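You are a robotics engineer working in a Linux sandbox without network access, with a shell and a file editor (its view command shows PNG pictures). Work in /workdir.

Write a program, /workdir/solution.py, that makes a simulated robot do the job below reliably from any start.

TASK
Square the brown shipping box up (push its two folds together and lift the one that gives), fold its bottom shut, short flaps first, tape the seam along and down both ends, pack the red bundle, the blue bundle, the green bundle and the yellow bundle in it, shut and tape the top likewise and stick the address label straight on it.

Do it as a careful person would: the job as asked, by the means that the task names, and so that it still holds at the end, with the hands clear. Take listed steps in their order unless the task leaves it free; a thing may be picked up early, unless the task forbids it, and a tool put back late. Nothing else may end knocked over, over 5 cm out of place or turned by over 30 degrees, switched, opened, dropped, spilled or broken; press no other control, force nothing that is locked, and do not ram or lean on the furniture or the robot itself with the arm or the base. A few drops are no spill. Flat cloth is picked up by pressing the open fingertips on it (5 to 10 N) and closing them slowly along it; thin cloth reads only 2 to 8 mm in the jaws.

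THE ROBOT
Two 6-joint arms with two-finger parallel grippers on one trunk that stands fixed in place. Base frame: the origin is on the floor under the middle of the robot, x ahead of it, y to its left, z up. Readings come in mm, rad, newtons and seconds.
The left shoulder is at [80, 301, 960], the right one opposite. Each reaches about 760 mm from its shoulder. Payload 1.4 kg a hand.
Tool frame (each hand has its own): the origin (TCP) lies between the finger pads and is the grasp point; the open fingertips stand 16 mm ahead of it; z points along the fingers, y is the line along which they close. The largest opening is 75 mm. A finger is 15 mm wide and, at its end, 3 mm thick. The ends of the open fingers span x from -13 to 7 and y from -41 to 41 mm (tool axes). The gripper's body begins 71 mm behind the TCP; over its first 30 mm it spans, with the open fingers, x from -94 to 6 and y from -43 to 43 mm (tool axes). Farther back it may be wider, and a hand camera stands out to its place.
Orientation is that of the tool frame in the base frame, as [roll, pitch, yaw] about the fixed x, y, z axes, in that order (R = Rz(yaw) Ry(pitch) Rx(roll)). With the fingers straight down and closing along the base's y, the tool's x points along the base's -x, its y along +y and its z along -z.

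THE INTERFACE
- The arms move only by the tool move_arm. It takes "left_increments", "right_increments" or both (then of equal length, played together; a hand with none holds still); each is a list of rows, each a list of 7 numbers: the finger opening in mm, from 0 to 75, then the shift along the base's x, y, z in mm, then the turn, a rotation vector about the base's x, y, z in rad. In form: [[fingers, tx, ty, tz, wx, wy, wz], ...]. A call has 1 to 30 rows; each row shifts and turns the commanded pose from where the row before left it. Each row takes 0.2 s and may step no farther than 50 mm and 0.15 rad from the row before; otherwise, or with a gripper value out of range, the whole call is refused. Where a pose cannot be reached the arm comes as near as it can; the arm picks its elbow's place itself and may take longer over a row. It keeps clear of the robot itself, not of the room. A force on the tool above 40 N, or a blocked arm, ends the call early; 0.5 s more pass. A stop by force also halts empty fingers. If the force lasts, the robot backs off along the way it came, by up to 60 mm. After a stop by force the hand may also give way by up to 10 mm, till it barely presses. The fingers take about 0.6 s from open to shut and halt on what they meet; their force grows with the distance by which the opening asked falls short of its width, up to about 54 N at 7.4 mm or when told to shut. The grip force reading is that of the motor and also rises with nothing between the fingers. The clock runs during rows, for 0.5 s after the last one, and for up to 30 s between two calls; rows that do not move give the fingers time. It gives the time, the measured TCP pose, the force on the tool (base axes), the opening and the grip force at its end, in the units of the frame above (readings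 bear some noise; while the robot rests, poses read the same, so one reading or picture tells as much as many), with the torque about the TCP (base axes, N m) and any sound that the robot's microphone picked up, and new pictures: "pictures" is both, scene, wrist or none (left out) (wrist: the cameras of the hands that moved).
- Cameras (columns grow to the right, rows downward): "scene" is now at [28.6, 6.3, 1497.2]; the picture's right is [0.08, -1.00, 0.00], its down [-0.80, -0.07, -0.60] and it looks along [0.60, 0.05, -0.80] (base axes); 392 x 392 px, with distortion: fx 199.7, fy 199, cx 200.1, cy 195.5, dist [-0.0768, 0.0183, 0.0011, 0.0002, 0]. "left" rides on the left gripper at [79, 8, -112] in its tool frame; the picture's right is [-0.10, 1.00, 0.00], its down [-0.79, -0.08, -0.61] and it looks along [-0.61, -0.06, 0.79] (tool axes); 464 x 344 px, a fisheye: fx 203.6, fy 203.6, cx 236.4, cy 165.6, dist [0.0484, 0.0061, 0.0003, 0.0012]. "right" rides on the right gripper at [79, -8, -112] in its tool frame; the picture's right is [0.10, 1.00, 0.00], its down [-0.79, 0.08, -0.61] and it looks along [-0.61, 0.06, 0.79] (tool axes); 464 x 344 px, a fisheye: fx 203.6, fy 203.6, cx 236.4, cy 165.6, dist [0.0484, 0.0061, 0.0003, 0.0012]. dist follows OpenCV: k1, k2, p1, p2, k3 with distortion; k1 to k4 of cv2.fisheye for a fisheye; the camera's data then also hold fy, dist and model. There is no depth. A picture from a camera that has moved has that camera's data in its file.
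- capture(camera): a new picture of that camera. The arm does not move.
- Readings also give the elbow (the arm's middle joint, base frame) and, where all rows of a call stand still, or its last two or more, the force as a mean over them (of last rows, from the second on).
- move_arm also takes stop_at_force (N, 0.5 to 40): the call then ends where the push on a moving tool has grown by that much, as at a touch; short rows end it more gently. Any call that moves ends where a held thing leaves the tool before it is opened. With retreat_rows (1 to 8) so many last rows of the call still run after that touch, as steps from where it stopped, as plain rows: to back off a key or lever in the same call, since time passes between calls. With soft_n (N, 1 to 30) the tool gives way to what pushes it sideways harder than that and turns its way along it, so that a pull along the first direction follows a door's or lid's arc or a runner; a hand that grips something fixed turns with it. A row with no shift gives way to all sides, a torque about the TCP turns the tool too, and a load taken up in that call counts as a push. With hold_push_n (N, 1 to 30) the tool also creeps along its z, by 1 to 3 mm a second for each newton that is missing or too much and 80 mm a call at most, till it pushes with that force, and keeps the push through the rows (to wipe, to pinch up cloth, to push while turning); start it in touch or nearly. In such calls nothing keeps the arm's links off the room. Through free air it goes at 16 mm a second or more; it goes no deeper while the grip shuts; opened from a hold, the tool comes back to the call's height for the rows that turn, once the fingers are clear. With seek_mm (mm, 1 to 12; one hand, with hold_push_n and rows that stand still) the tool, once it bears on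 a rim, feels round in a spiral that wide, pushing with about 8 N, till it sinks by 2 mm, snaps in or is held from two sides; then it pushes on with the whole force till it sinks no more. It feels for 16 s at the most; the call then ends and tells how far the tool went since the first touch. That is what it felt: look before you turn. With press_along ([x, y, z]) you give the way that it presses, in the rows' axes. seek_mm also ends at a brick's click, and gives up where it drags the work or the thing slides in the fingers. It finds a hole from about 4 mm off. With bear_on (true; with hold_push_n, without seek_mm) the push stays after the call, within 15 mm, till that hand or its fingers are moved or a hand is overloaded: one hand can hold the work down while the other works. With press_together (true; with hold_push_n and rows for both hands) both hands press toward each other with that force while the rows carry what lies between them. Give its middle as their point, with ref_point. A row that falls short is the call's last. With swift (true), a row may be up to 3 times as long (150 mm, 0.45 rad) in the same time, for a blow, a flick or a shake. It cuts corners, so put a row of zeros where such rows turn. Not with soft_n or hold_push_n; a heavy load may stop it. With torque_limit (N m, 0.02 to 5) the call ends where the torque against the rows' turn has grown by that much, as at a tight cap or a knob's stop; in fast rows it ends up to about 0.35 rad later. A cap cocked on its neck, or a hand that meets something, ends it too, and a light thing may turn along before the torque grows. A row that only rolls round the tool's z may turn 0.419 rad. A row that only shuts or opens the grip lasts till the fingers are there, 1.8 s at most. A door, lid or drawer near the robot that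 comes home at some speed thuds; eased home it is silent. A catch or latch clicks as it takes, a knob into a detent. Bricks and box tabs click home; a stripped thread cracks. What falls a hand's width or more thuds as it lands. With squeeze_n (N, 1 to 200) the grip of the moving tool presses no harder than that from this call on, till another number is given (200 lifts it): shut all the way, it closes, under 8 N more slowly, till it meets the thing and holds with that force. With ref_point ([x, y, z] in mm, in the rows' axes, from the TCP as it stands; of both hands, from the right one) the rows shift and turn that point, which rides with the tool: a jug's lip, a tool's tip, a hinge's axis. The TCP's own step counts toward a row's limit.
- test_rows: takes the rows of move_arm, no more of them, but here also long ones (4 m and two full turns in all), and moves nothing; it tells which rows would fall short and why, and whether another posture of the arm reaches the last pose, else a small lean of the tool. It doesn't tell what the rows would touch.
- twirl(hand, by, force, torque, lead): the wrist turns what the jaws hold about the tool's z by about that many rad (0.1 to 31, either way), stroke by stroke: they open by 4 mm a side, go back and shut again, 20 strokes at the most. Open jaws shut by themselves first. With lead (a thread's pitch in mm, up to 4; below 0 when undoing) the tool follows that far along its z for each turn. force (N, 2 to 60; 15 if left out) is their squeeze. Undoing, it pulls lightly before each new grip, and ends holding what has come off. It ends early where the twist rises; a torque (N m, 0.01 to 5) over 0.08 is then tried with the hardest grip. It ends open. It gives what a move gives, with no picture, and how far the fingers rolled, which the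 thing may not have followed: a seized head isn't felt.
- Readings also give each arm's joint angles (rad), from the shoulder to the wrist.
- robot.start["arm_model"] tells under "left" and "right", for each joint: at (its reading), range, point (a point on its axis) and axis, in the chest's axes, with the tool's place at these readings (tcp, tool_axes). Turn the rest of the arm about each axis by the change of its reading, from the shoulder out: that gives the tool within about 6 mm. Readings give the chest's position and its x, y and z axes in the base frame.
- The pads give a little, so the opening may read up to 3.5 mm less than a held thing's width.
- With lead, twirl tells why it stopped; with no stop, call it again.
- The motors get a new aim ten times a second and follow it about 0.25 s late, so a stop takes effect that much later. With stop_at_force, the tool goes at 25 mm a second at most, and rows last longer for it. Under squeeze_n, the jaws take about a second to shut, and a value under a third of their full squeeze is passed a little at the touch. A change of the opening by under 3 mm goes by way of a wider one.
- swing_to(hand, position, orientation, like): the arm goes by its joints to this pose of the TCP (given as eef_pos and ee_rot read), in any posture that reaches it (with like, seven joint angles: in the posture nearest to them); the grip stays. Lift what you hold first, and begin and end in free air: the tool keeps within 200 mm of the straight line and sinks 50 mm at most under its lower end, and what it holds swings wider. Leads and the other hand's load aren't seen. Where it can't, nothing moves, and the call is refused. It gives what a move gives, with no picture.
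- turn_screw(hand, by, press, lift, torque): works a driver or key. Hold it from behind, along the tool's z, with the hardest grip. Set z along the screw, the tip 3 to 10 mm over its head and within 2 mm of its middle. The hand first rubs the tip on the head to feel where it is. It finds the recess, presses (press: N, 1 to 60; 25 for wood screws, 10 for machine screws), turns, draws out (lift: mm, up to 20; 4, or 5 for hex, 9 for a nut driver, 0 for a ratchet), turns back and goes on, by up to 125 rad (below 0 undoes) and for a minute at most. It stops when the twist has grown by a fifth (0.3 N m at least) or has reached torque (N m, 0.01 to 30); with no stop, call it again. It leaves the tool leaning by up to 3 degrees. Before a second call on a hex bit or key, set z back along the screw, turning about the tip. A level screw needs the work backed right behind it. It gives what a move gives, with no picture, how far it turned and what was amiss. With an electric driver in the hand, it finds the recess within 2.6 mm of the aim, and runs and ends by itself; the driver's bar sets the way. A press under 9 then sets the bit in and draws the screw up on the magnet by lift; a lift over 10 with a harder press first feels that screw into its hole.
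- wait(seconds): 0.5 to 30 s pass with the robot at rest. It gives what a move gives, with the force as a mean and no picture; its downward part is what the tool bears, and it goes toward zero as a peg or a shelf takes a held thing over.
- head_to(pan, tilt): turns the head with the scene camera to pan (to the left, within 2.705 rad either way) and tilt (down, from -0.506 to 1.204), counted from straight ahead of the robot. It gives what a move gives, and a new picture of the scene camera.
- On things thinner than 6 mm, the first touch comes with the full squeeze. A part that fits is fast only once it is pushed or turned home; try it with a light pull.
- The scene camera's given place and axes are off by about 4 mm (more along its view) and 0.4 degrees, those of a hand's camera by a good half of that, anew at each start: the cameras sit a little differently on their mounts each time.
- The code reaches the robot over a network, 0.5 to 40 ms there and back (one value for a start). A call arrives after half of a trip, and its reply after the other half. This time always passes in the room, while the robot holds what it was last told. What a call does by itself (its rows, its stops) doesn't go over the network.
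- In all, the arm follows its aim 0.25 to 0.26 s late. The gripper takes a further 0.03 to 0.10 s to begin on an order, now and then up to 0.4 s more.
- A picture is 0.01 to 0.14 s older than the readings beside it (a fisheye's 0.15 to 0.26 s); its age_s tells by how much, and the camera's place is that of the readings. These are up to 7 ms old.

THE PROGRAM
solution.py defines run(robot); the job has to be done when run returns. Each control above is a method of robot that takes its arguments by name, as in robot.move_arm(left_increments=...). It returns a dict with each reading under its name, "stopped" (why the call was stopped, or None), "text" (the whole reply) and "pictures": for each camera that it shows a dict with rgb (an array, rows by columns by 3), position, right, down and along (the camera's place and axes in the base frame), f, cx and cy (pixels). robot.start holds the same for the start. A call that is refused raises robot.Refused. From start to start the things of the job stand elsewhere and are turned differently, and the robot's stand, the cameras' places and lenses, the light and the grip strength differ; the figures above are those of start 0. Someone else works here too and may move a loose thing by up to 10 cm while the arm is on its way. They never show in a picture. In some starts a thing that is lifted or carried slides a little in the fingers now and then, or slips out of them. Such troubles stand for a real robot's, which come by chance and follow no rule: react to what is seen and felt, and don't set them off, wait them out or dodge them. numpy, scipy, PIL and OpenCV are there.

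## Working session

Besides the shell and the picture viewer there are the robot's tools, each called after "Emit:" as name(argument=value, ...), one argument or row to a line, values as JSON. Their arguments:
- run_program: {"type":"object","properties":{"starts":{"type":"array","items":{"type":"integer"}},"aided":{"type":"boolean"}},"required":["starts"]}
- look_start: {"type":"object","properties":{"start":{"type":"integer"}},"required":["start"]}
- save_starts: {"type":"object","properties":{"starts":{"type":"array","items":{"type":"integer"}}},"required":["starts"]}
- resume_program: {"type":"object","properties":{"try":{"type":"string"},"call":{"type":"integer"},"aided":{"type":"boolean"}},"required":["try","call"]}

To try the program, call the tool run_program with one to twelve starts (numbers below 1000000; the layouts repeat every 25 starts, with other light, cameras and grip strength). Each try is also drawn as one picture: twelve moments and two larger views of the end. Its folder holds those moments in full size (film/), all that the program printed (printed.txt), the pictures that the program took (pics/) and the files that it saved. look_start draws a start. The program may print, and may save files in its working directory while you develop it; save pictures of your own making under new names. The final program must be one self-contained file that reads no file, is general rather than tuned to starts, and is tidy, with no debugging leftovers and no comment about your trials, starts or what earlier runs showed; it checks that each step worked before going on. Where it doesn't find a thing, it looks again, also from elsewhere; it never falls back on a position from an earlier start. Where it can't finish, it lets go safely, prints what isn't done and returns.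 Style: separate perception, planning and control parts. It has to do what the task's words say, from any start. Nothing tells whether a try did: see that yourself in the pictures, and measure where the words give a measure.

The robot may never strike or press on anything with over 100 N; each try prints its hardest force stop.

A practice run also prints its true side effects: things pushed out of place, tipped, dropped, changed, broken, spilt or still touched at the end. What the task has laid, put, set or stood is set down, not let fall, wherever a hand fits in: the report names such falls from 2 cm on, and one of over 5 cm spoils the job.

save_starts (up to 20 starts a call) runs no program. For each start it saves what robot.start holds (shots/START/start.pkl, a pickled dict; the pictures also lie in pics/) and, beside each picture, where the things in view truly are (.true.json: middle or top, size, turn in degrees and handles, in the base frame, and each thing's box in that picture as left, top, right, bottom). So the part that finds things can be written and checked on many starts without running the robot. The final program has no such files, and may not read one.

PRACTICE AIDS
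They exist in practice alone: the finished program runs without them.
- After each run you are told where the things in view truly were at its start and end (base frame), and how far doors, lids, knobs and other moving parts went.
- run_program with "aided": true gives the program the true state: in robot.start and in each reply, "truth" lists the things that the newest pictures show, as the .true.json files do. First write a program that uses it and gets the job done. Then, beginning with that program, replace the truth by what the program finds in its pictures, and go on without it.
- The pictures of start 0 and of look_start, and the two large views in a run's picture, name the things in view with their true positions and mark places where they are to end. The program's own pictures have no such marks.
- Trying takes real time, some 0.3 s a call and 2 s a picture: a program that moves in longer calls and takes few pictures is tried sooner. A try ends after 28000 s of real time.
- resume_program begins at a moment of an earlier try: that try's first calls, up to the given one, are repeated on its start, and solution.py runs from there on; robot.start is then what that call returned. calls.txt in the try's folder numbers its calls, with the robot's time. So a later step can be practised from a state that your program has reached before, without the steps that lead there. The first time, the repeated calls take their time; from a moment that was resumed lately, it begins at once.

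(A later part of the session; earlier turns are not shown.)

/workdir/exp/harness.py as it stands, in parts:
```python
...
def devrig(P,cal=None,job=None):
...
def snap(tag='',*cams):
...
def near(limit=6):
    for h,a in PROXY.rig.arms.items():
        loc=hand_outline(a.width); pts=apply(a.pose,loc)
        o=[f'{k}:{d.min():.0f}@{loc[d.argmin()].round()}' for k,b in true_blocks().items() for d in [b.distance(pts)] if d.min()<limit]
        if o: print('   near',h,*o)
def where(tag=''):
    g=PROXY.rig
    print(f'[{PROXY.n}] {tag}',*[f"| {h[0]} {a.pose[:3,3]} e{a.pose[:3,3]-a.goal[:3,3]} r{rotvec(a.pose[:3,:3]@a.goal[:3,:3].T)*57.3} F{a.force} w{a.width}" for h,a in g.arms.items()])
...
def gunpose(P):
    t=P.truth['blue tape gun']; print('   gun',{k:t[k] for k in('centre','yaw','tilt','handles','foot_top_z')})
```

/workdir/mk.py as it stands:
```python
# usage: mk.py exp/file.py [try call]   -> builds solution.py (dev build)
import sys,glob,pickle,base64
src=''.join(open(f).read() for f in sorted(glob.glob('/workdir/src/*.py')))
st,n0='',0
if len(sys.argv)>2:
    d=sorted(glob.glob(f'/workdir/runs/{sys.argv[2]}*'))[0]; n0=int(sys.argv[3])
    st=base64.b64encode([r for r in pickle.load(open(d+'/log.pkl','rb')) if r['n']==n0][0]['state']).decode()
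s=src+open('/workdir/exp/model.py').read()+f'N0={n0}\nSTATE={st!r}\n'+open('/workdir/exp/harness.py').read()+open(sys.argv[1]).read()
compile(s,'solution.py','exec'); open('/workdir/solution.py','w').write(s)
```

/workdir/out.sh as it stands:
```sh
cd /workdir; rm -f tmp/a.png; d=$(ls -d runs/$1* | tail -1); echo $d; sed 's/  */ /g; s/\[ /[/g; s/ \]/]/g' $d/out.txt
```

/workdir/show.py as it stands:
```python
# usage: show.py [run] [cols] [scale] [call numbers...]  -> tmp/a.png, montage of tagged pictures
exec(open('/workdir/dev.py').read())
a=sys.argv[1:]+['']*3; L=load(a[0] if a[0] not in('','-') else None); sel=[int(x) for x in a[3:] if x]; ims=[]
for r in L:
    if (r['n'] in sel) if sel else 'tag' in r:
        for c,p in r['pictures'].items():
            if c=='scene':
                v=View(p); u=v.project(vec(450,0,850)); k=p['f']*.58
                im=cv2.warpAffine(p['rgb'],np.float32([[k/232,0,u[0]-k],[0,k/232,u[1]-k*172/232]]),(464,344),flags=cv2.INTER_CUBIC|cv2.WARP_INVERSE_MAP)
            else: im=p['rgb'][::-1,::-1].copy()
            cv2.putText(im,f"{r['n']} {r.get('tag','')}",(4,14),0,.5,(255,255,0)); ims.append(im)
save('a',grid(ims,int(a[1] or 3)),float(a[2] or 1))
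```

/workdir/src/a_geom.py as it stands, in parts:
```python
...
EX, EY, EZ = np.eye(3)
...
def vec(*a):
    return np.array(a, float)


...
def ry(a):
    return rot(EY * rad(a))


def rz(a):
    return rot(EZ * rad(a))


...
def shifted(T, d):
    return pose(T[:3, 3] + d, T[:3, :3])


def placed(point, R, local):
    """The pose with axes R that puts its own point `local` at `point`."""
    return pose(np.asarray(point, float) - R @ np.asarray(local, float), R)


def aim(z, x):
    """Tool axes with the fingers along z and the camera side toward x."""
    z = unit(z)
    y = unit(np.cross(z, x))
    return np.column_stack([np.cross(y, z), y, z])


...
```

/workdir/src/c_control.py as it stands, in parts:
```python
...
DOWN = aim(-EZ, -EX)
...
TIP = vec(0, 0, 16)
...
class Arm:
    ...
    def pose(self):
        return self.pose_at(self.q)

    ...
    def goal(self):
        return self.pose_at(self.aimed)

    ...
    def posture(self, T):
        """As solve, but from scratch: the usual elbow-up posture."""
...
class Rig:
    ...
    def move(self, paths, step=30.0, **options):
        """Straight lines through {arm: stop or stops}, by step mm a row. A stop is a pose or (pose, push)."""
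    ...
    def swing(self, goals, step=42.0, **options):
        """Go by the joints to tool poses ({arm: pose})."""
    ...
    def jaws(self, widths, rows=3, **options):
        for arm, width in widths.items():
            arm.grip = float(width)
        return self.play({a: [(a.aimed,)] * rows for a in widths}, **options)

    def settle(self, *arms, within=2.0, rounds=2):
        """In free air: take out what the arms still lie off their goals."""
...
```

```bash
cd /workdir; cat >> exp/harness.py <<'E'
def tell(name):
    t=PROXY.seen.get(name) or dict(PROXY.truth[name],stale=1); print('   ',name,*[f'{k}={t[k]}' for k in('centre','size','yaw','tilt','foot_top_z','stale') if k in t])
E
cat > exp/e27.py <<'E'
def main(P):
    g=devrig(P,6); L,R=g.left,g.right; A=(L,R)
    hold=pose((40,0,-6),aim((.17,0,-.98),EX)); G=pose((520,-400,769),rz(55))
    g.move({L:(L.goal,vec(0,0,0))},rest=4); g.move({L:[shifted(L.goal,(0,40,40)),shifted(L.goal,(-100,150,40))]})
    g.move({R:shifted(R.goal,(60,-180,20))})
    g.swing({R:pose((300,-480,900),rz(45))@hold})
    G=pose((345,-355,769),rz(52))
    g.move({R:[shifted(G,(0,0,110))@hold,shifted(G,(0,0,20))@hold]}); g.move({R:G@hold},8); R.load=None; g.jaws({R:0}); g.jaws({R:55}); g.move({R:R.goal@pose((0,0,-100))}); snap('down'); gunpose(P)
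    F=pose((435,-470,815)); T=F@pose((-52,-10,0),rz(20)@ry(15)@aim(EX,EY)); R.grip=24; R.push_point=TIP
    g.swing({R:shifted(T@pose((0,0,-50)),(0,0,70))}); g.move({R:T@pose((0,0,-40))}); g.settle(R); snap('before','right'); near(15)
    g.move({R:T},8,rest=2); g.settle(R); where(); snap('at','right'); tell('address label'); near(15)
    g.jaws({R:0},rows=5); where(); snap('shut','right'); tell('address label')
    for d in ((-5,0,8),(-15,0,25),(-25,0,50),(-30,0,100)):
        g.move({R:shifted(T,d)},6,rest=2); where(); snap(str(d),'right'); tell('address label')
    snap('end')
E
python3 mk.py exp/e27.py 032 278; python3 dry.py 032 278
```

```text
Traceback (most recent call last):
  File "/workdir/solution.py", line 523, in run
    try: main(P)
         ~~~~^^^
  File "/workdir/solution.py", line 544, in main
    g.move({L:(L.goal,vec(0,0,0))},rest=4); g.move({L:[shifted(L.goal,(0,40,40)),shifted(L.goal,(-100,150,40))]})
                                            ~~~~~~^^^^^^^^^^^^^^^^^^^^^^^^^^^^^^^^^^^^^^^^^^^^^^^^^^^^^^^^^^^^^^^
  File "/workdir/solution.py", line 403, in move
    raise Trouble(f"the {arm.name} arm can't reach {B[:3, 3].round()}")
<run_path>.Trouble: the left arm can't reach [373. 256. 983.]
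END call 279 real 0 cpu 1
```

```bash
cd /workdir; sed -i 's/g.move({L:\[shifted(L.goal,(0,40,40)),shifted(L.goal,(-100,150,40))\]})/g.move({L:shifted(L.goal,(0,40,40))}); g.swing({L:pose((350,330,1000),ry(-30)@DOWN)})/' exp/e27.py; python3 mk.py exp/e27.py 032 278; python3 dry.py 032 278
```

```text
dry ok END call 310 real 0 cpu 1
```

Emit:
resume_program(
  try="032_start6",
  call=278,
  aided=true,
)

```text
start 6: the program ran to its end; ended at 473 s after 30 calls; force stops 0; side effects: ct label is still touched; picture: runs/033_start6/film.png
truly, at the start (base frame, mm): red bundle middle [571.0, 227.0, 757.0], turned -179.0 degrees; brown shipping box inside top [415.0, 60.0, 828.0], turned -90.0 degrees; blue bundle middle [379.0, 372.0, 757.0], turned 169.0 degrees; green bundle middle [566.0, 431.0, 757.0], turned 16.0 degrees; yellow bundle middle [589.0, 305.0, 757.0], turned 177.0 degrees; address label middle [435.0, -470.0, 815.0], turned -90.0 degrees; brown shipping box back bottom flap middle [366.0, -110.0, 752.0], turned to 0.0 degrees (shut 90.0, open 0.0); brown shipping box front bottom flap middle [366.0, 60.0, 742.0], turned to 0.0 degrees (shut 90.0, open 0.0); brown shipping box left bottom flap middle [370.0, 95.0, 749.0], turned to 0.0 degrees (shut 90.0, open 0.0); brown shipping box back wall middle [460.0, -110.0, 752.0], turned to 178.0 degrees (shut 90.0, open 0.0); brown shipping box left wall middle [460.0, 95.0, 749.0], turned to 2.0 degrees (shut 90.0, open 0.0); brown shipping box back top flap middle [554.0, -110.0, 752.0], turned to 0.0 degrees (shut 90.0, open 0.0); brown shipping box front top flap middle [554.0, 60.0, 742.0], turned to 0.0 degrees (shut 90.0, open 0.0); brown shipping box left top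 flap middle [550.0, 95.0, 749.0], turned to 0.0 degrees (shut 90.0, open 0.0); blue tape gun middle [473.0, -326.0, 769.0], turned 2.0 degrees
truly, at the end (base frame, mm): brown shipping box middle [406.0, -49.0, 876.0], turned -24.0 degrees; red bundle middle [606.0, 301.0, 757.0], turned 168.0 degrees; brown shipping box inside top [442.0, 30.0, 921.0], turned -24.0 degrees; blue bundle middle [379.0, 372.0, 757.0], turned 169.0 degrees; green bundle middle [566.0, 431.0, 757.0], turned 16.0 degrees; yellow bundle middle [603.0, 348.0, 757.0], turned 168.0 degrees; address label middle [399.0, -471.0, 884.0], turned -90.0 degrees; label feeder middle [461.0, -470.0, 777.0], turned -90.0 degrees; blue tape gun middle [393.0, -273.0, 769.0], turned 52.0 degrees; brown shipping box left wall middle [331.0, 81.0, 876.0], turned to 89.7 degrees (shut 90.0, open 0.0); brown shipping box left bottom flap middle [371.0, 63.0, 923.0], turned to 90.0 degrees (shut 90.0, open 0.0); brown shipping box back wall middle [479.0, 109.0, 876.0], turned to 90.3 degrees (shut 90.0, open 0.0); brown shipping box back bottom flap middle [461.0, 70.0, 927.0], turned to 90.2 degrees (shut 90.0, open 0.0); brown shipping box left top flap middle [332.0, 80.0, 787.0], turned to 0.9 degrees (shut 90.0, open 0.0); brown shipping box back top flap middle [478.0, 108.0, 783.0], turned to 1.4 degrees (shut 90.0, open 0.0); brown shipping box front bottom flap middle [424.0, -9.0, 927.0], turned to 90.2 degrees (shut 90.0, open 0.0)
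truly, parts that move: brown shipping box back bottom flap turns from 90 (shut) to 0 (open) degrees: 0 at the start, 0 to 90.2 on the way, 90.2 at the end; brown shipping box front bottom flap turns from 90 (shut) to 0 (open) degrees: 0 at the start, 0 to 90.3 on the way, 90.2 at the end; brown shipping box left bottom flap turns from 90 (shut) to 0 (open) degrees: 0 at the start, 0 to 90 on the way, 90 at the end; brown shipping box back wall turns from 90 (shut) to 0 (open) degrees: 178 at the start, 90.3 to 178 on the way, 90.3 at the end; brown shipping box left wall turns from 90 (shut) to 0 (open) degrees: 2 at the start, 2 to 89.7 on the way, 89.7 at the end; brown shipping box back top flap turns from 90 (shut) to 0 (open) degrees: 0 at the start, 0 to 1.5 on the way, 1.4 at the end; brown shipping box front top flap turns from 90 (shut) to 0 (open) degrees: 0 at the start, 0 to 0.4 on the way, 0.3 at the end; brown shipping box left top flap turns from 90 (shut) to 0 (open) degrees: 0 at the start, 0 to 1 on the way, 0.9 at the end
```

```bash
cd /workdir; sh out.sh | grep -v 't=' | sed 's/| l.*| r/r/' | cut -c1-150; python3 show.py - 3 0.9
```

```text
runs/033_start6
 gun {'centre': [393.0, -273.0, 769.0], 'yaw': 52.0, 'tilt': 0, 'handles': [[349.0, -357.0, 769.0]], 'foot_top_z': [740.0, 798.0]}
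[296] r [383.8 -480.1 816.2] e[0.8 -0.1 1.2] r[-0.5 -0.2 0.3] F[-0.9 -1.1 2.] w24.0
 near right label feeder:2@[-13. -12. 16.]
[298] r [384.5 -480.7 825.] e[1.5 -0.8 10.1] r[1.4 -1.7 0.6] F[-0.9 -1.9 4.5] w0.1
[300] r [380.1 -480.8 828.2] e[2.1 -0.8 5.2] r[-0.4 -1.1 0.9] F[2.8 -1.1 -1.8] w0.1
[302] r [368.8 -480.5 839.] e[0.8 -0.6 -1.1] r[-0.2 -0.2 0.3] F[1.9 -1.4 -2.5] w0.0
[304] r [357.9 -480.3 861.3] e[-0.1 -0.3 -3.7] r[-0.2 0.3 0.1] F[1.7 -1.3 -2.4] w0.0
[306] r [353.8 -481.9 912.6] e[0.8 -2. -2.4] r[-0.4 0.2 0.1] F[1.3 1.3 -2.4] w0.0
END call 308 real 52 cpu 1
```

View /workdir/tmp/a.png

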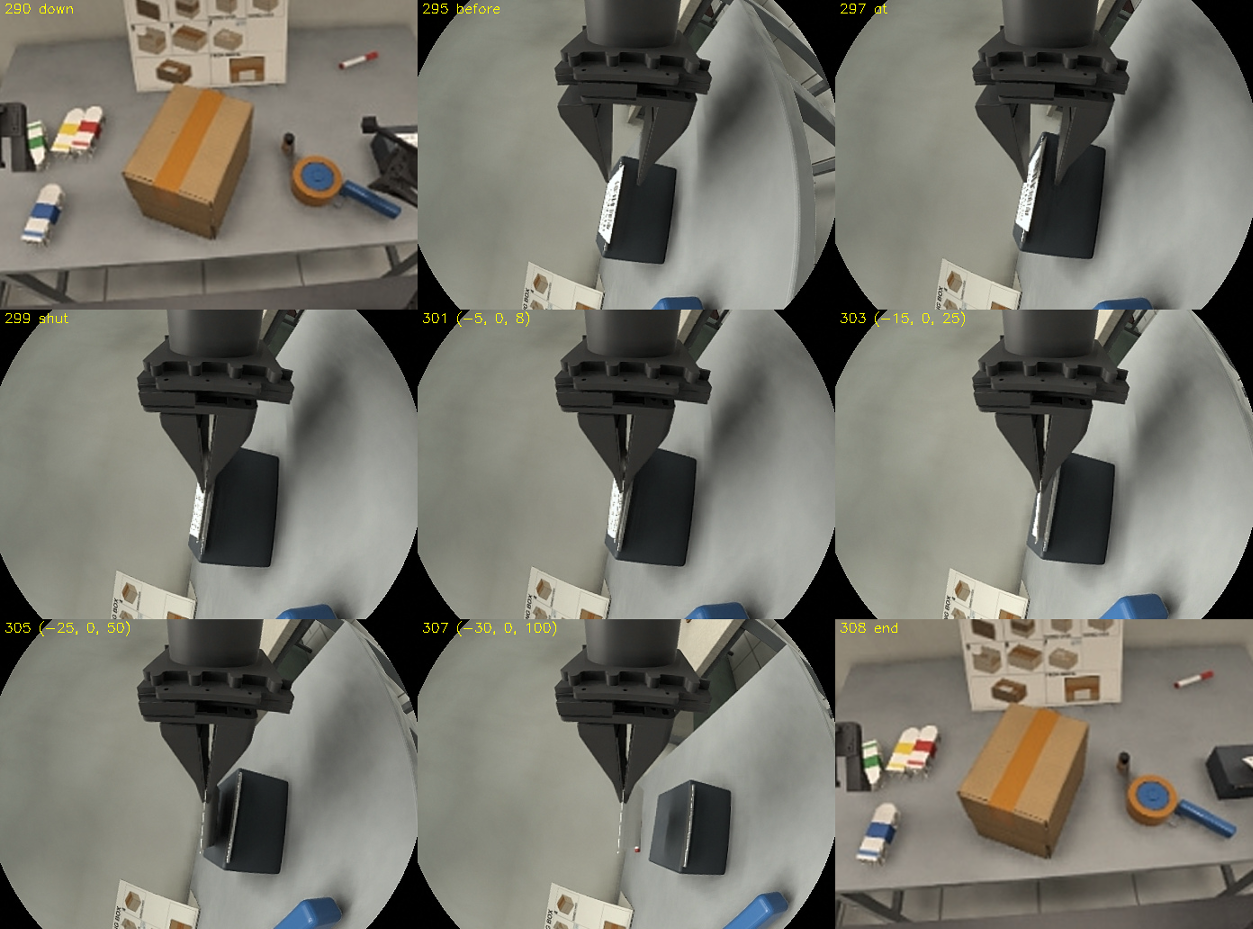

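```bash
cd /workdir; sh out.sh | grep 'address' | cut -c1-150
cat > exp/e28.py <<'E'
def main(P):
    g=devrig(P,6); L,R=g.left,g.right; A=(L,R)
    C=pose((442.5,30,929),rz(-24)); hold=pose((-52,-10,0),rz(20)@aim(EX,EY))
    def at(p,h): return C@placed((57,-45,h),ry(p),(57,0,0))@hold
    def info(t): where(); snap(t,'left','scene'); tell('address label'); near()
    g.move({R:shifted(R.goal,(0,0,60))})
    g.swing({R:at(16,50),L:C@pose((-20,40,25),rz(-70)@ry(-50)@DOWN)}); g.move({R:at(16,15)}); g.settle(R); info('above')
    g.move({R:at(16,-2)},5,rest=2); info('touch')
    g.jaws({R:6},rows=4); info('open')
    g.move({R:R.goal@pose((0,0,-40))},5,rest=2); info('back')
    g.move({R:shifted(R.goal,(0,0,50))},10,rest=2); info('up')
E
python3 mk.py exp/e28.py 033 308; python3 dry.py 033 308
```

```text
 address label centre=[435.0, -470.0, 815.0] size=[76.0, 114.0, 0.0] yaw=-90.0 tilt=0 foot_top_z=[814.0, 816.0]
 address label centre=[435.0, -470.0, 820.0] size=[76.0, 114.0, 0.0] yaw=-90.0 tilt=2 foot_top_z=[815.0, 826.0]
 address label centre=[432.0, -467.0, 822.0] size=[76.0, 114.0, 0.0] yaw=-89.0 tilt=7 foot_top_z=[815.0, 828.0]
 address label centre=[420.0, -468.0, 827.0] size=[76.0, 114.0, 0.0] yaw=-90.0 tilt=11 foot_top_z=[815.0, 839.0]
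 address label centre=[406.0, -470.0, 838.0] size=[76.0, 114.0, 0.0] yaw=-90.0 tilt=24 foot_top_z=[815.0, 861.0]
 address label centre=[399.0, -471.0, 884.0] size=[76.0, 114.0, 0.0] yaw=-90.0 tilt=30 foot_top_z=[857.0, 912.0]
Traceback (most recent call last):
  File "/workdir/solution.py", line 523, in run
    try: main(P)
         ~~~~^^^
  File "/workdir/solution.py", line 547, in main
    g.swing({R:at(16,50),L:C@pose((-20,40,25),rz(-70)@ry(-50)@DOWN)}); g.move({R:at(16,15)}); g.settle(R); info('above')
    ~~~~~~~^^^^^^^^^^^^^^^^^^^^^^^^^^^^^^^^^^^^^^^^^^^^^^^^^^^^^^^^^^
  File "/workdir/solution.py", line 413, in swing
    raise Trouble(f"the {arm.name} arm can't reach {T[:3, 3].round()}")
<run_path>.Trouble: the right arm can't reach [ 376.   -1. 1009.]
END call 309 real 0 cpu 1
```

```bash
cd /workdir; cat > exp/e28.py <<'E'
def main(P):
    g=devrig(P,6); L,R=g.left,g.right; A=(L,R)
    C=pose((442.5,30,929),rz(-24))
    def at(p,h,x=-25): return C@pose((x,-55,h),rz(20)@ry(p)@aim(EX,EY))
    p=next(p for p in range(15,60,3) if R.posture(at(p,12))[1]<1); print('pitch',p)
    def info(t): where(); snap(t,'left'); tell('address label'); near()
    g.move({R:shifted(R.goal,(0,0,130))})
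    g.swing({R:at(p,110),L:C@pose((10,60,25),rz(-70)@ry(-55)@DOWN)}); g.move({R:at(p,90)}); g.settle(R); info('above')
    for h in (60,35,14):
        g.move({R:at(p,h,-25+(105-math.sqrt(105**2-h*h)))},5,rest=2); info(f'h{h}')
    g.jaws({R:8},rows=4); info('open')
    g.move({R:shifted(R.goal,-C[:3,0]*20)},5,rest=2); info('back')
    g.move({R:shifted(R.goal,-C[:3,0]*30)},5,rest=2); info('back')
    g.move({R:shifted(R.goal,(0,0,50))},10,rest=2); info('up'); snap('end')
E
python3 mk.py exp/e28.py 033 308; python3 dry.py 033 308; head -1 tmp/dry/out.txt
```

```text
Traceback (most recent call last):
  File "/workdir/solution.py", line 523, in run
    try: main(P)
         ~~~~^^^
  File "/workdir/solution.py", line 553, in main
    g.move({R:shifted(R.goal,-C[:3,0]*30)},5,rest=2); info('back')
    ~~~~~~^^^^^^^^^^^^^^^^^^^^^^^^^^^^^^^^^^^^^^^^^^
  File "/workdir/solution.py", line 403, in move
    raise Trouble(f"the {arm.name} arm can't reach {B[:3, 3].round()}")
<run_path>.Trouble: the right arm can't reach [352.  10. 942.]
END call 324 real 0 cpu 1

pitch 15
```

```bash
cd /workdir; sed -i 's/range(15,60,3)/range(22,60,3)/' exp/e28.py; python3 mk.py exp/e28.py 033 308; python3 dry.py 033 308
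```

```text
Traceback (most recent call last):
  File "/workdir/solution.py", line 523, in run
    try: main(P)
         ~~~~^^^
  File "/workdir/solution.py", line 545, in main
    p=next(p for p in range(22,60,3) if R.posture(at(p,12))[1]<1); print('pitch',p)
StopIteration
END call 308 real 1 cpu 1
```

Emit:
resume_program(
  try="033_start6",
  call=308,
  aided=true,
)

```text
start 6: the program ran to its end; ended at 473 s after 0 calls; force stops 0; side effects: ct label is still touched; picture: runs/034_start6/film.png
truly, at the start (base frame, mm): red bundle middle [571.0, 227.0, 757.0], turned -179.0 degrees; brown shipping box inside top [415.0, 60.0, 828.0], turned -90.0 degrees; blue bundle middle [379.0, 372.0, 757.0], turned 169.0 degrees; green bundle middle [566.0, 431.0, 757.0], turned 16.0 degrees; yellow bundle middle [589.0, 305.0, 757.0], turned 177.0 degrees; address label middle [435.0, -470.0, 815.0], turned -90.0 degrees; brown shipping box back bottom flap middle [366.0, -110.0, 752.0], turned to 0.0 degrees (shut 90.0, open 0.0); brown shipping box front bottom flap middle [366.0, 60.0, 742.0], turned to 0.0 degrees (shut 90.0, open 0.0); brown shipping box left bottom flap middle [370.0, 95.0, 749.0], turned to 0.0 degrees (shut 90.0, open 0.0); brown shipping box back wall middle [460.0, -110.0, 752.0], turned to 178.0 degrees (shut 90.0, open 0.0); brown shipping box left wall middle [460.0, 95.0, 749.0], turned to 2.0 degrees (shut 90.0, open 0.0); brown shipping box back top flap middle [554.0, -110.0, 752.0], turned to 0.0 degrees (shut 90.0, open 0.0); brown shipping box front top flap middle [554.0, 60.0, 742.0], turned to 0.0 degrees (shut 90.0, open 0.0); brown shipping box left top flap middle [550.0, 95.0, 749.0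], turned to 0.0 degrees (shut 90.0, open 0.0); blue tape gun middle [473.0, -326.0, 769.0], turned 2.0 degrees
truly, at the end (base frame, mm): brown shipping box middle [406.0, -49.0, 876.0], turned -24.0 degrees; red bundle middle [606.0, 301.0, 757.0], turned 168.0 degrees; brown shipping box inside top [442.0, 30.0, 921.0], turned -24.0 degrees; blue bundle middle [379.0, 372.0, 757.0], turned 169.0 degrees; green bundle middle [566.0, 431.0, 757.0], turned 16.0 degrees; yellow bundle middle [603.0, 348.0, 757.0], turned 168.0 degrees; address label middle [399.0, -471.0, 884.0], turned -90.0 degrees; label feeder middle [461.0, -470.0, 777.0], turned -90.0 degrees; blue tape gun middle [393.0, -273.0, 769.0], turned 52.0 degrees; brown shipping box left wall middle [331.0, 81.0, 876.0], turned to 89.7 degrees (shut 90.0, open 0.0); brown shipping box left bottom flap middle [371.0, 63.0, 923.0], turned to 90.0 degrees (shut 90.0, open 0.0); brown shipping box back wall middle [479.0, 109.0, 876.0], turned to 90.3 degrees (shut 90.0, open 0.0); brown shipping box back bottom flap middle [461.0, 70.0, 927.0], turned to 90.2 degrees (shut 90.0, open 0.0); brown shipping box left top flap middle [332.0, 80.0, 787.0], turned to 0.9 degrees (shut 90.0, open 0.0); brown shipping box back top flap middle [478.0, 108.0, 783.0], turned to 1.4 degrees (shut 90.0, open 0.0); brown shipping box front bottom flap middle [424.0, -9.0, 927.0], turned to 90.2 degrees (shut 90.0, open 0.0)
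truly, parts that move: brown shipping box back bottom flap turns from 90 (shut) to 0 (open) degrees: 0 at the start, 0 to 90.2 on the way, 90.2 at the end; brown shipping box front bottom flap turns from 90 (shut) to 0 (open) degrees: 0 at the start, 0 to 90.2 on the way, 90.2 at the end; brown shipping box left bottom flap turns from 90 (shut) to 0 (open) degrees: 0 at the start, 0 to 90 on the way, 90 at the end; brown shipping box back wall turns from 90 (shut) to 0 (open) degrees: 178 at the start, 90.3 to 178 on the way, 90.3 at the end; brown shipping box left wall turns from 90 (shut) to 0 (open) degrees: 2 at the start, 2 to 89.7 on the way, 89.7 at the end; brown shipping box back top flap turns from 90 (shut) to 0 (open) degrees: 0 at the start, 0 to 1.4 on the way, 1.4 at the end; brown shipping box front top flap turns from 90 (shut) to 0 (open) degrees: 0 at the start, 0 to 0.3 on the way, 0.3 at the end; brown shipping box left top flap turns from 90 (shut) to 0 (open) degrees: 0 at the start, 0 to 0.9 on the way, 0.9 at the end
```

```bash
cd /workdir; sh out.sh | grep -v '] t=' | sed 's/| l.*| r/r/' | cut -c1-150; python3 show.py - 3 0.8
```

```text
runs/034_start6
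Traceback (most recent call last):
 File "solution.py", line 523, in run
 try: main(P)
 ~~~~^^^
 File "solution.py", line 545, in main
 p=next(p for p in range(22,60,3) if R.posture(at(p,12))[1]<1); print('pitch',p)
StopIteration
END call 308 real 1 cpu 1Traceback (most recent call last):
  File "/workdir/show.py", line 12, in <module>
    save('a',grid(ims,int(a[1] or 3)),float(a[2] or 1))
             ~~~~^^^^^^^^^^^^^^^^^^^^
  File "<string>", line 16, in grid
ValueError: max() iterable argument is empty
```

View /workdir/tmp/a.png

```text
The path /workdir/tmp/a.png does not exist. Please provide a valid path.
```

```bash
cd /workdir; sed -i 's/C@pose((x,-55,h),rz(20)/C@pose((x-30,-55,h),rz(45)/; s/range(22,60,3)/range(18,60,3)/' exp/e28.py; python3 mk.py exp/e28.py 033 308; python3 dry.py 033 308
```

```text
dry ok END call 329 real 0 cpu 1
```

Emit:
resume_program(
  try="033_start6",
  call=308,
  aided=true,
)

```text
start 6: the program ran to its end; ended at 496 s after 21 calls; force stops 0; side effects: ct label is still touched; picture: runs/035_start6/film.png
truly, at the start (base frame, mm): red bundle middle [571.0, 227.0, 757.0], turned -179.0 degrees; brown shipping box inside top [415.0, 60.0, 828.0], turned -90.0 degrees; blue bundle middle [379.0, 372.0, 757.0], turned 169.0 degrees; green bundle middle [566.0, 431.0, 757.0], turned 16.0 degrees; yellow bundle middle [589.0, 305.0, 757.0], turned 177.0 degrees; address label middle [435.0, -470.0, 815.0], turned -90.0 degrees; brown shipping box back bottom flap middle [366.0, -110.0, 752.0], turned to 0.0 degrees (shut 90.0, open 0.0); brown shipping box front bottom flap middle [366.0, 60.0, 742.0], turned to 0.0 degrees (shut 90.0, open 0.0); brown shipping box left bottom flap middle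 [370.0, 95.0, 749.0], turned to 0.0 degrees (shut 90.0, open 0.0); brown shipping box back wall middle [460.0, -110.0, 752.0], turned to 178.0 degrees (shut 90.0, open 0.0); brown shipping box left wall middle [460.0, 95.0, 749.0], turned to 2.0 degrees (shut 90.0, open 0.0); brown shipping box back top flap middle [554.0, -110.0, 752.0], turned to 0.0 degrees (shut 90.0, open 0.0); brown shipping box front top flap middle [554.0, 60.0, 742.0], turned to 0.0 degrees (shut 90.0, open 0.0); brown shipping box left top flap middle [550.0, 95.0, 749.0], turned to 0.0 degrees (shut 90.0, open 0.0); blue tape gun middle [473.0, -326.0, 769.0], turned 2.0 degrees
truly, at the end (base frame, mm): brown shipping box middle [317.0, -30.0, 876.0], turned -38.0 degrees; red bundle middle [606.0, 301.0, 757.0], turned 168.0 degrees; brown shipping box inside top [371.0, 38.0, 921.0], turned -38.0 degrees; blue bundle middle [379.0, 372.0, 757.0], turned 169.0 degrees; green bundle middle [566.0, 431.0, 757.0], turned 16.0 degrees; yellow bundle middle [603.0, 348.0, 757.0], turned 168.0 degrees; address label middle [375.0, 17.0, 959.0], turned -105.0 degrees; brown shipping box front bottom flap middle [344.0, 4.0, 927.0], turned to 90.2 degrees (shut 90.0, open 0.0); brown shipping box back bottom flap middle [399.0, 72.0, 927.0], turned to 90.1 degrees (shut 90.0, open 0.0); brown shipping box left bottom flap middle [309.0, 87.0, 923.0], turned to 89.9 degrees (shut 90.0, open 0.0); brown shipping box back wall middle [425.0, 106.0, 876.0], turned to 90.3 degrees (shut 90.0, open 0.0); brown shipping box left wall middle [276.0, 114.0, 876.0], turned to 89.7 degrees (shut 90.0, open 0.0); brown shipping box back top flap middle [425.0, 106.0, 783.0], turned to 0.7 degrees (shut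 90.0, open 0.0); brown shipping box front top flap middle [318.0, -29.0, 783.0], turned to 0.7 degrees (shut 90.0, open 0.0); brown shipping box left top flap middle [276.0, 113.0, 787.0], turned to 0.9 degrees (shut 90.0, open 0.0); blue tape gun middle [393.0, -273.0, 769.0], turned 52.0 degrees
truly, parts that move: brown shipping box back bottom flap turns from 90 (shut) to 0 (open) degrees: 0 at the start, 0 to 90.2 on the way, 90.1 at the end; brown shipping box front bottom flap turns from 90 (shut) to 0 (open) degrees: 0 at the start, 0 to 90.2 on the way, 90.2 at the end; brown shipping box left bottom flap turns from 90 (shut) to 0 (open) degrees: 0 at the start, 0 to 90 on the way, 89.9 at the end; brown shipping box back wall turns from 90 (shut) to 0 (open) degrees: 178 at the start, 90.3 to 178 on the way, 90.3 at the end; brown shipping box left wall turns from 90 (shut) to 0 (open) degrees: 2 at the start, 2 to 89.7 on the way, 89.7 at the end; brown shipping box back top flap turns from 90 (shut) to 0 (open) degrees: 0 at the start, 0 to 1.5 on the way, 0.7 at the end; brown shipping box front top flap turns from 90 (shut) to 0 (open) degrees: 0 at the start, 0 to 0.7 on the way, 0.7 at the end; brown shipping box left top flap turns from 90 (shut) to 0 (open) degrees: 0 at the start, 0 to 0.9 on the way, 0.9 at the end
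```

```bash
cd /workdir; sh out.sh | grep -v '] t=' | sed 's/| l.*| r/r/' | cut -c1-150; python3 show.py - 3 0.8
```

```text
runs/035_start6
pitch 18
[313] r [369.6 1.6 1017.9] e[-0.3 -0.5 -1.] r[0.5 -0.4 -0.4] F[-1.6 -1.9 1.7] w0.3
 address label centre=[415.0, 8.0, 986.0] size=[76.0, 114.0, 0.0] yaw=-89.0 tilt=32 foot_top_z=[956.0, 1016.0]
[315] r [388.8 -3.6 991.3] e[1.7 2. 2.3] r[0.6 -0.2 0.4] F[-0.7 0.6 2.3] w0.3
 address label centre=[434.0, 4.0, 960.0] size=[76.0, 114.0, 0.0] yaw=-88.0 tilt=32 foot_top_z=[930.0, 990.0]
[317] r [378.1 0.9 964.9] e[2.8 1.3 0.8] r[0.2 -0.3 0.3] F[0.5 -0.5 2.1] w0.3
 address label centre=[429.0, 8.0, 946.0] size=[76.0, 114.0, 0.0] yaw=-88.0 tilt=18 foot_top_z=[929.0, 964.0]
[319] r [374.1 2.2 945.5] e[3.4 0.5 2.4] r[0.6 -0.6 0.1] F[0.4 -0.3 2.9] w0.3
 address label centre=[427.0, 10.0, 937.0] size=[76.0, 114.0, 0.0] yaw=-89.0 tilt=5 foot_top_z=[929.0, 944.0]
 near right front bottom flap:5@[6. -22. -35.]
[321] r [374.2 2.9 948.9] e[3.5 1.2 5.9] r[1.4 -1.2 -0.2] F[1. -0.5 2.4] w8.5
 address label centre=[427.0, 9.0, 936.0] size=[76.0, 114.0, 0.0] yaw=-90.0 tilt=4 foot_top_z=[929.0, 944.0]
 near right front bottom flap:4@[6. -27. -35.]
[323] r [356.2 9.8 944.6] e[3.8 0. 1.5] r[0.7 -0.4 -0.6] F[2.9 2. -2.] w8.4
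 address label centre=[410.0, 13.0, 934.0] size=[76.0, 114.0, 0.0] yaw=-94.0 tilt=0 foot_top_z=[929.0, 940.0]
 near right left bottom flap:5@[6. -23. -25.] front bottom flap:1@[6. -26. -35.]
[325] r [327.5 23.3 945.2] e[2.4 1.3 2.1] r[0.7 -0.5 -0.3] F[2.8 2.2 -1.8] w8.4
 address label centre=[382.0, 20.0, 935.0] size=[76.0, 114.0, 0.0] yaw=-99.0 tilt=0 foot_top_z=[929.0, 940.0]
 near right left bottom flap:6@[6. -23. -25.] front bottom flap:2@[6. -23. -25.]
[327] r [325.8 22.9 992.2] e[0.8 0.9 -0.9] r[-0. -0.1 -0.2] F[0.4 -0.5 -2.8] w8.6
 address label centre=[375.0, 17.0, 959.0] size=[76.0, 114.0, 0.0] yaw=-105.0 tilt=32 foot_top_z=[929.0, 989.0]
END call 329 real 34 cpu 1
```

View /workdir/tmp/a.png

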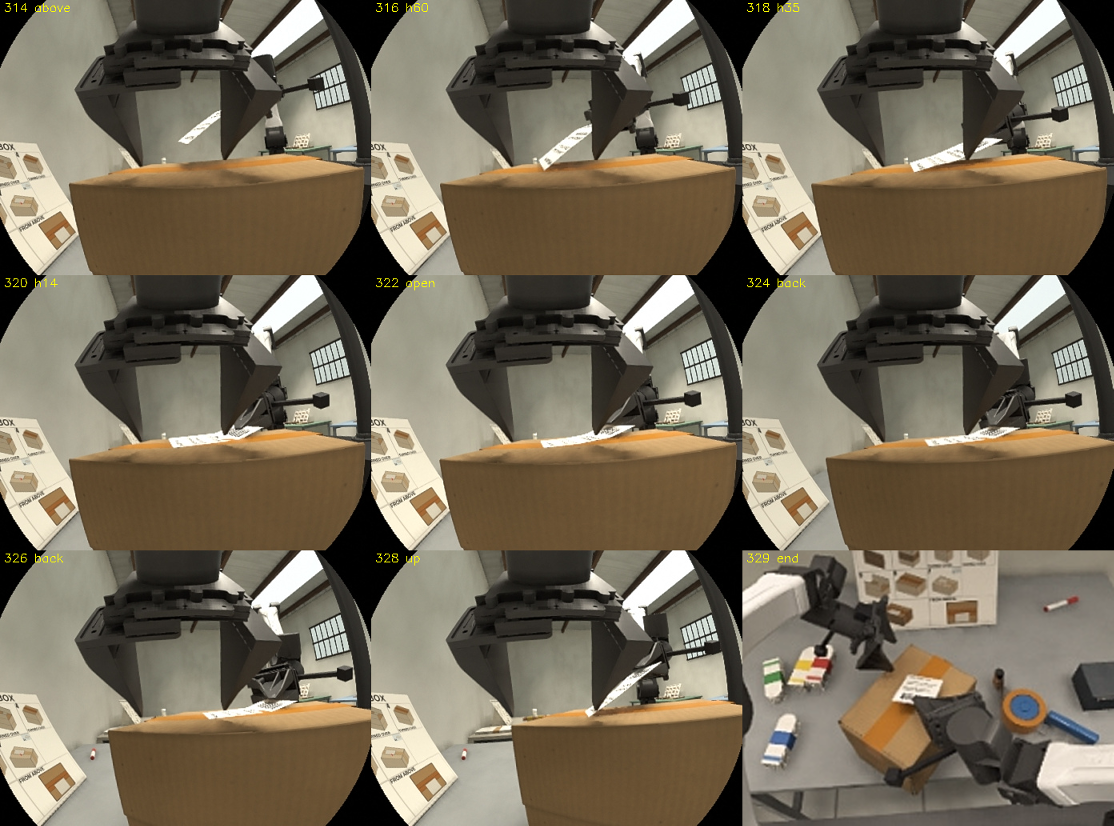

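```bash
cd /workdir; ls; ls src exp
```

```text
dev.py
dry.py
exp
jerr.py
mk.py
out.sh
pics
runs
shots
show.py
solution.py
src
start0
tmp
zoom.py
exp:
calib_dev.py
calib_fit.py
e1.py
e10.py
e10b.py
e11.py
e12.py
e13.py
e14.py
e15.py
e16.py
e17.py
e18.py
e19.py
e2.py
e20.py
e21.py
e22.py
e23.py
e24.py
e25.py
e26.py
e27.py
e28.py
e3.py
e4.py
e5.py
e6.py
e7.py
e8.py
e9.py
harness.py
model.py
rig0.py

src:
a_geom.py
c_control.py
```

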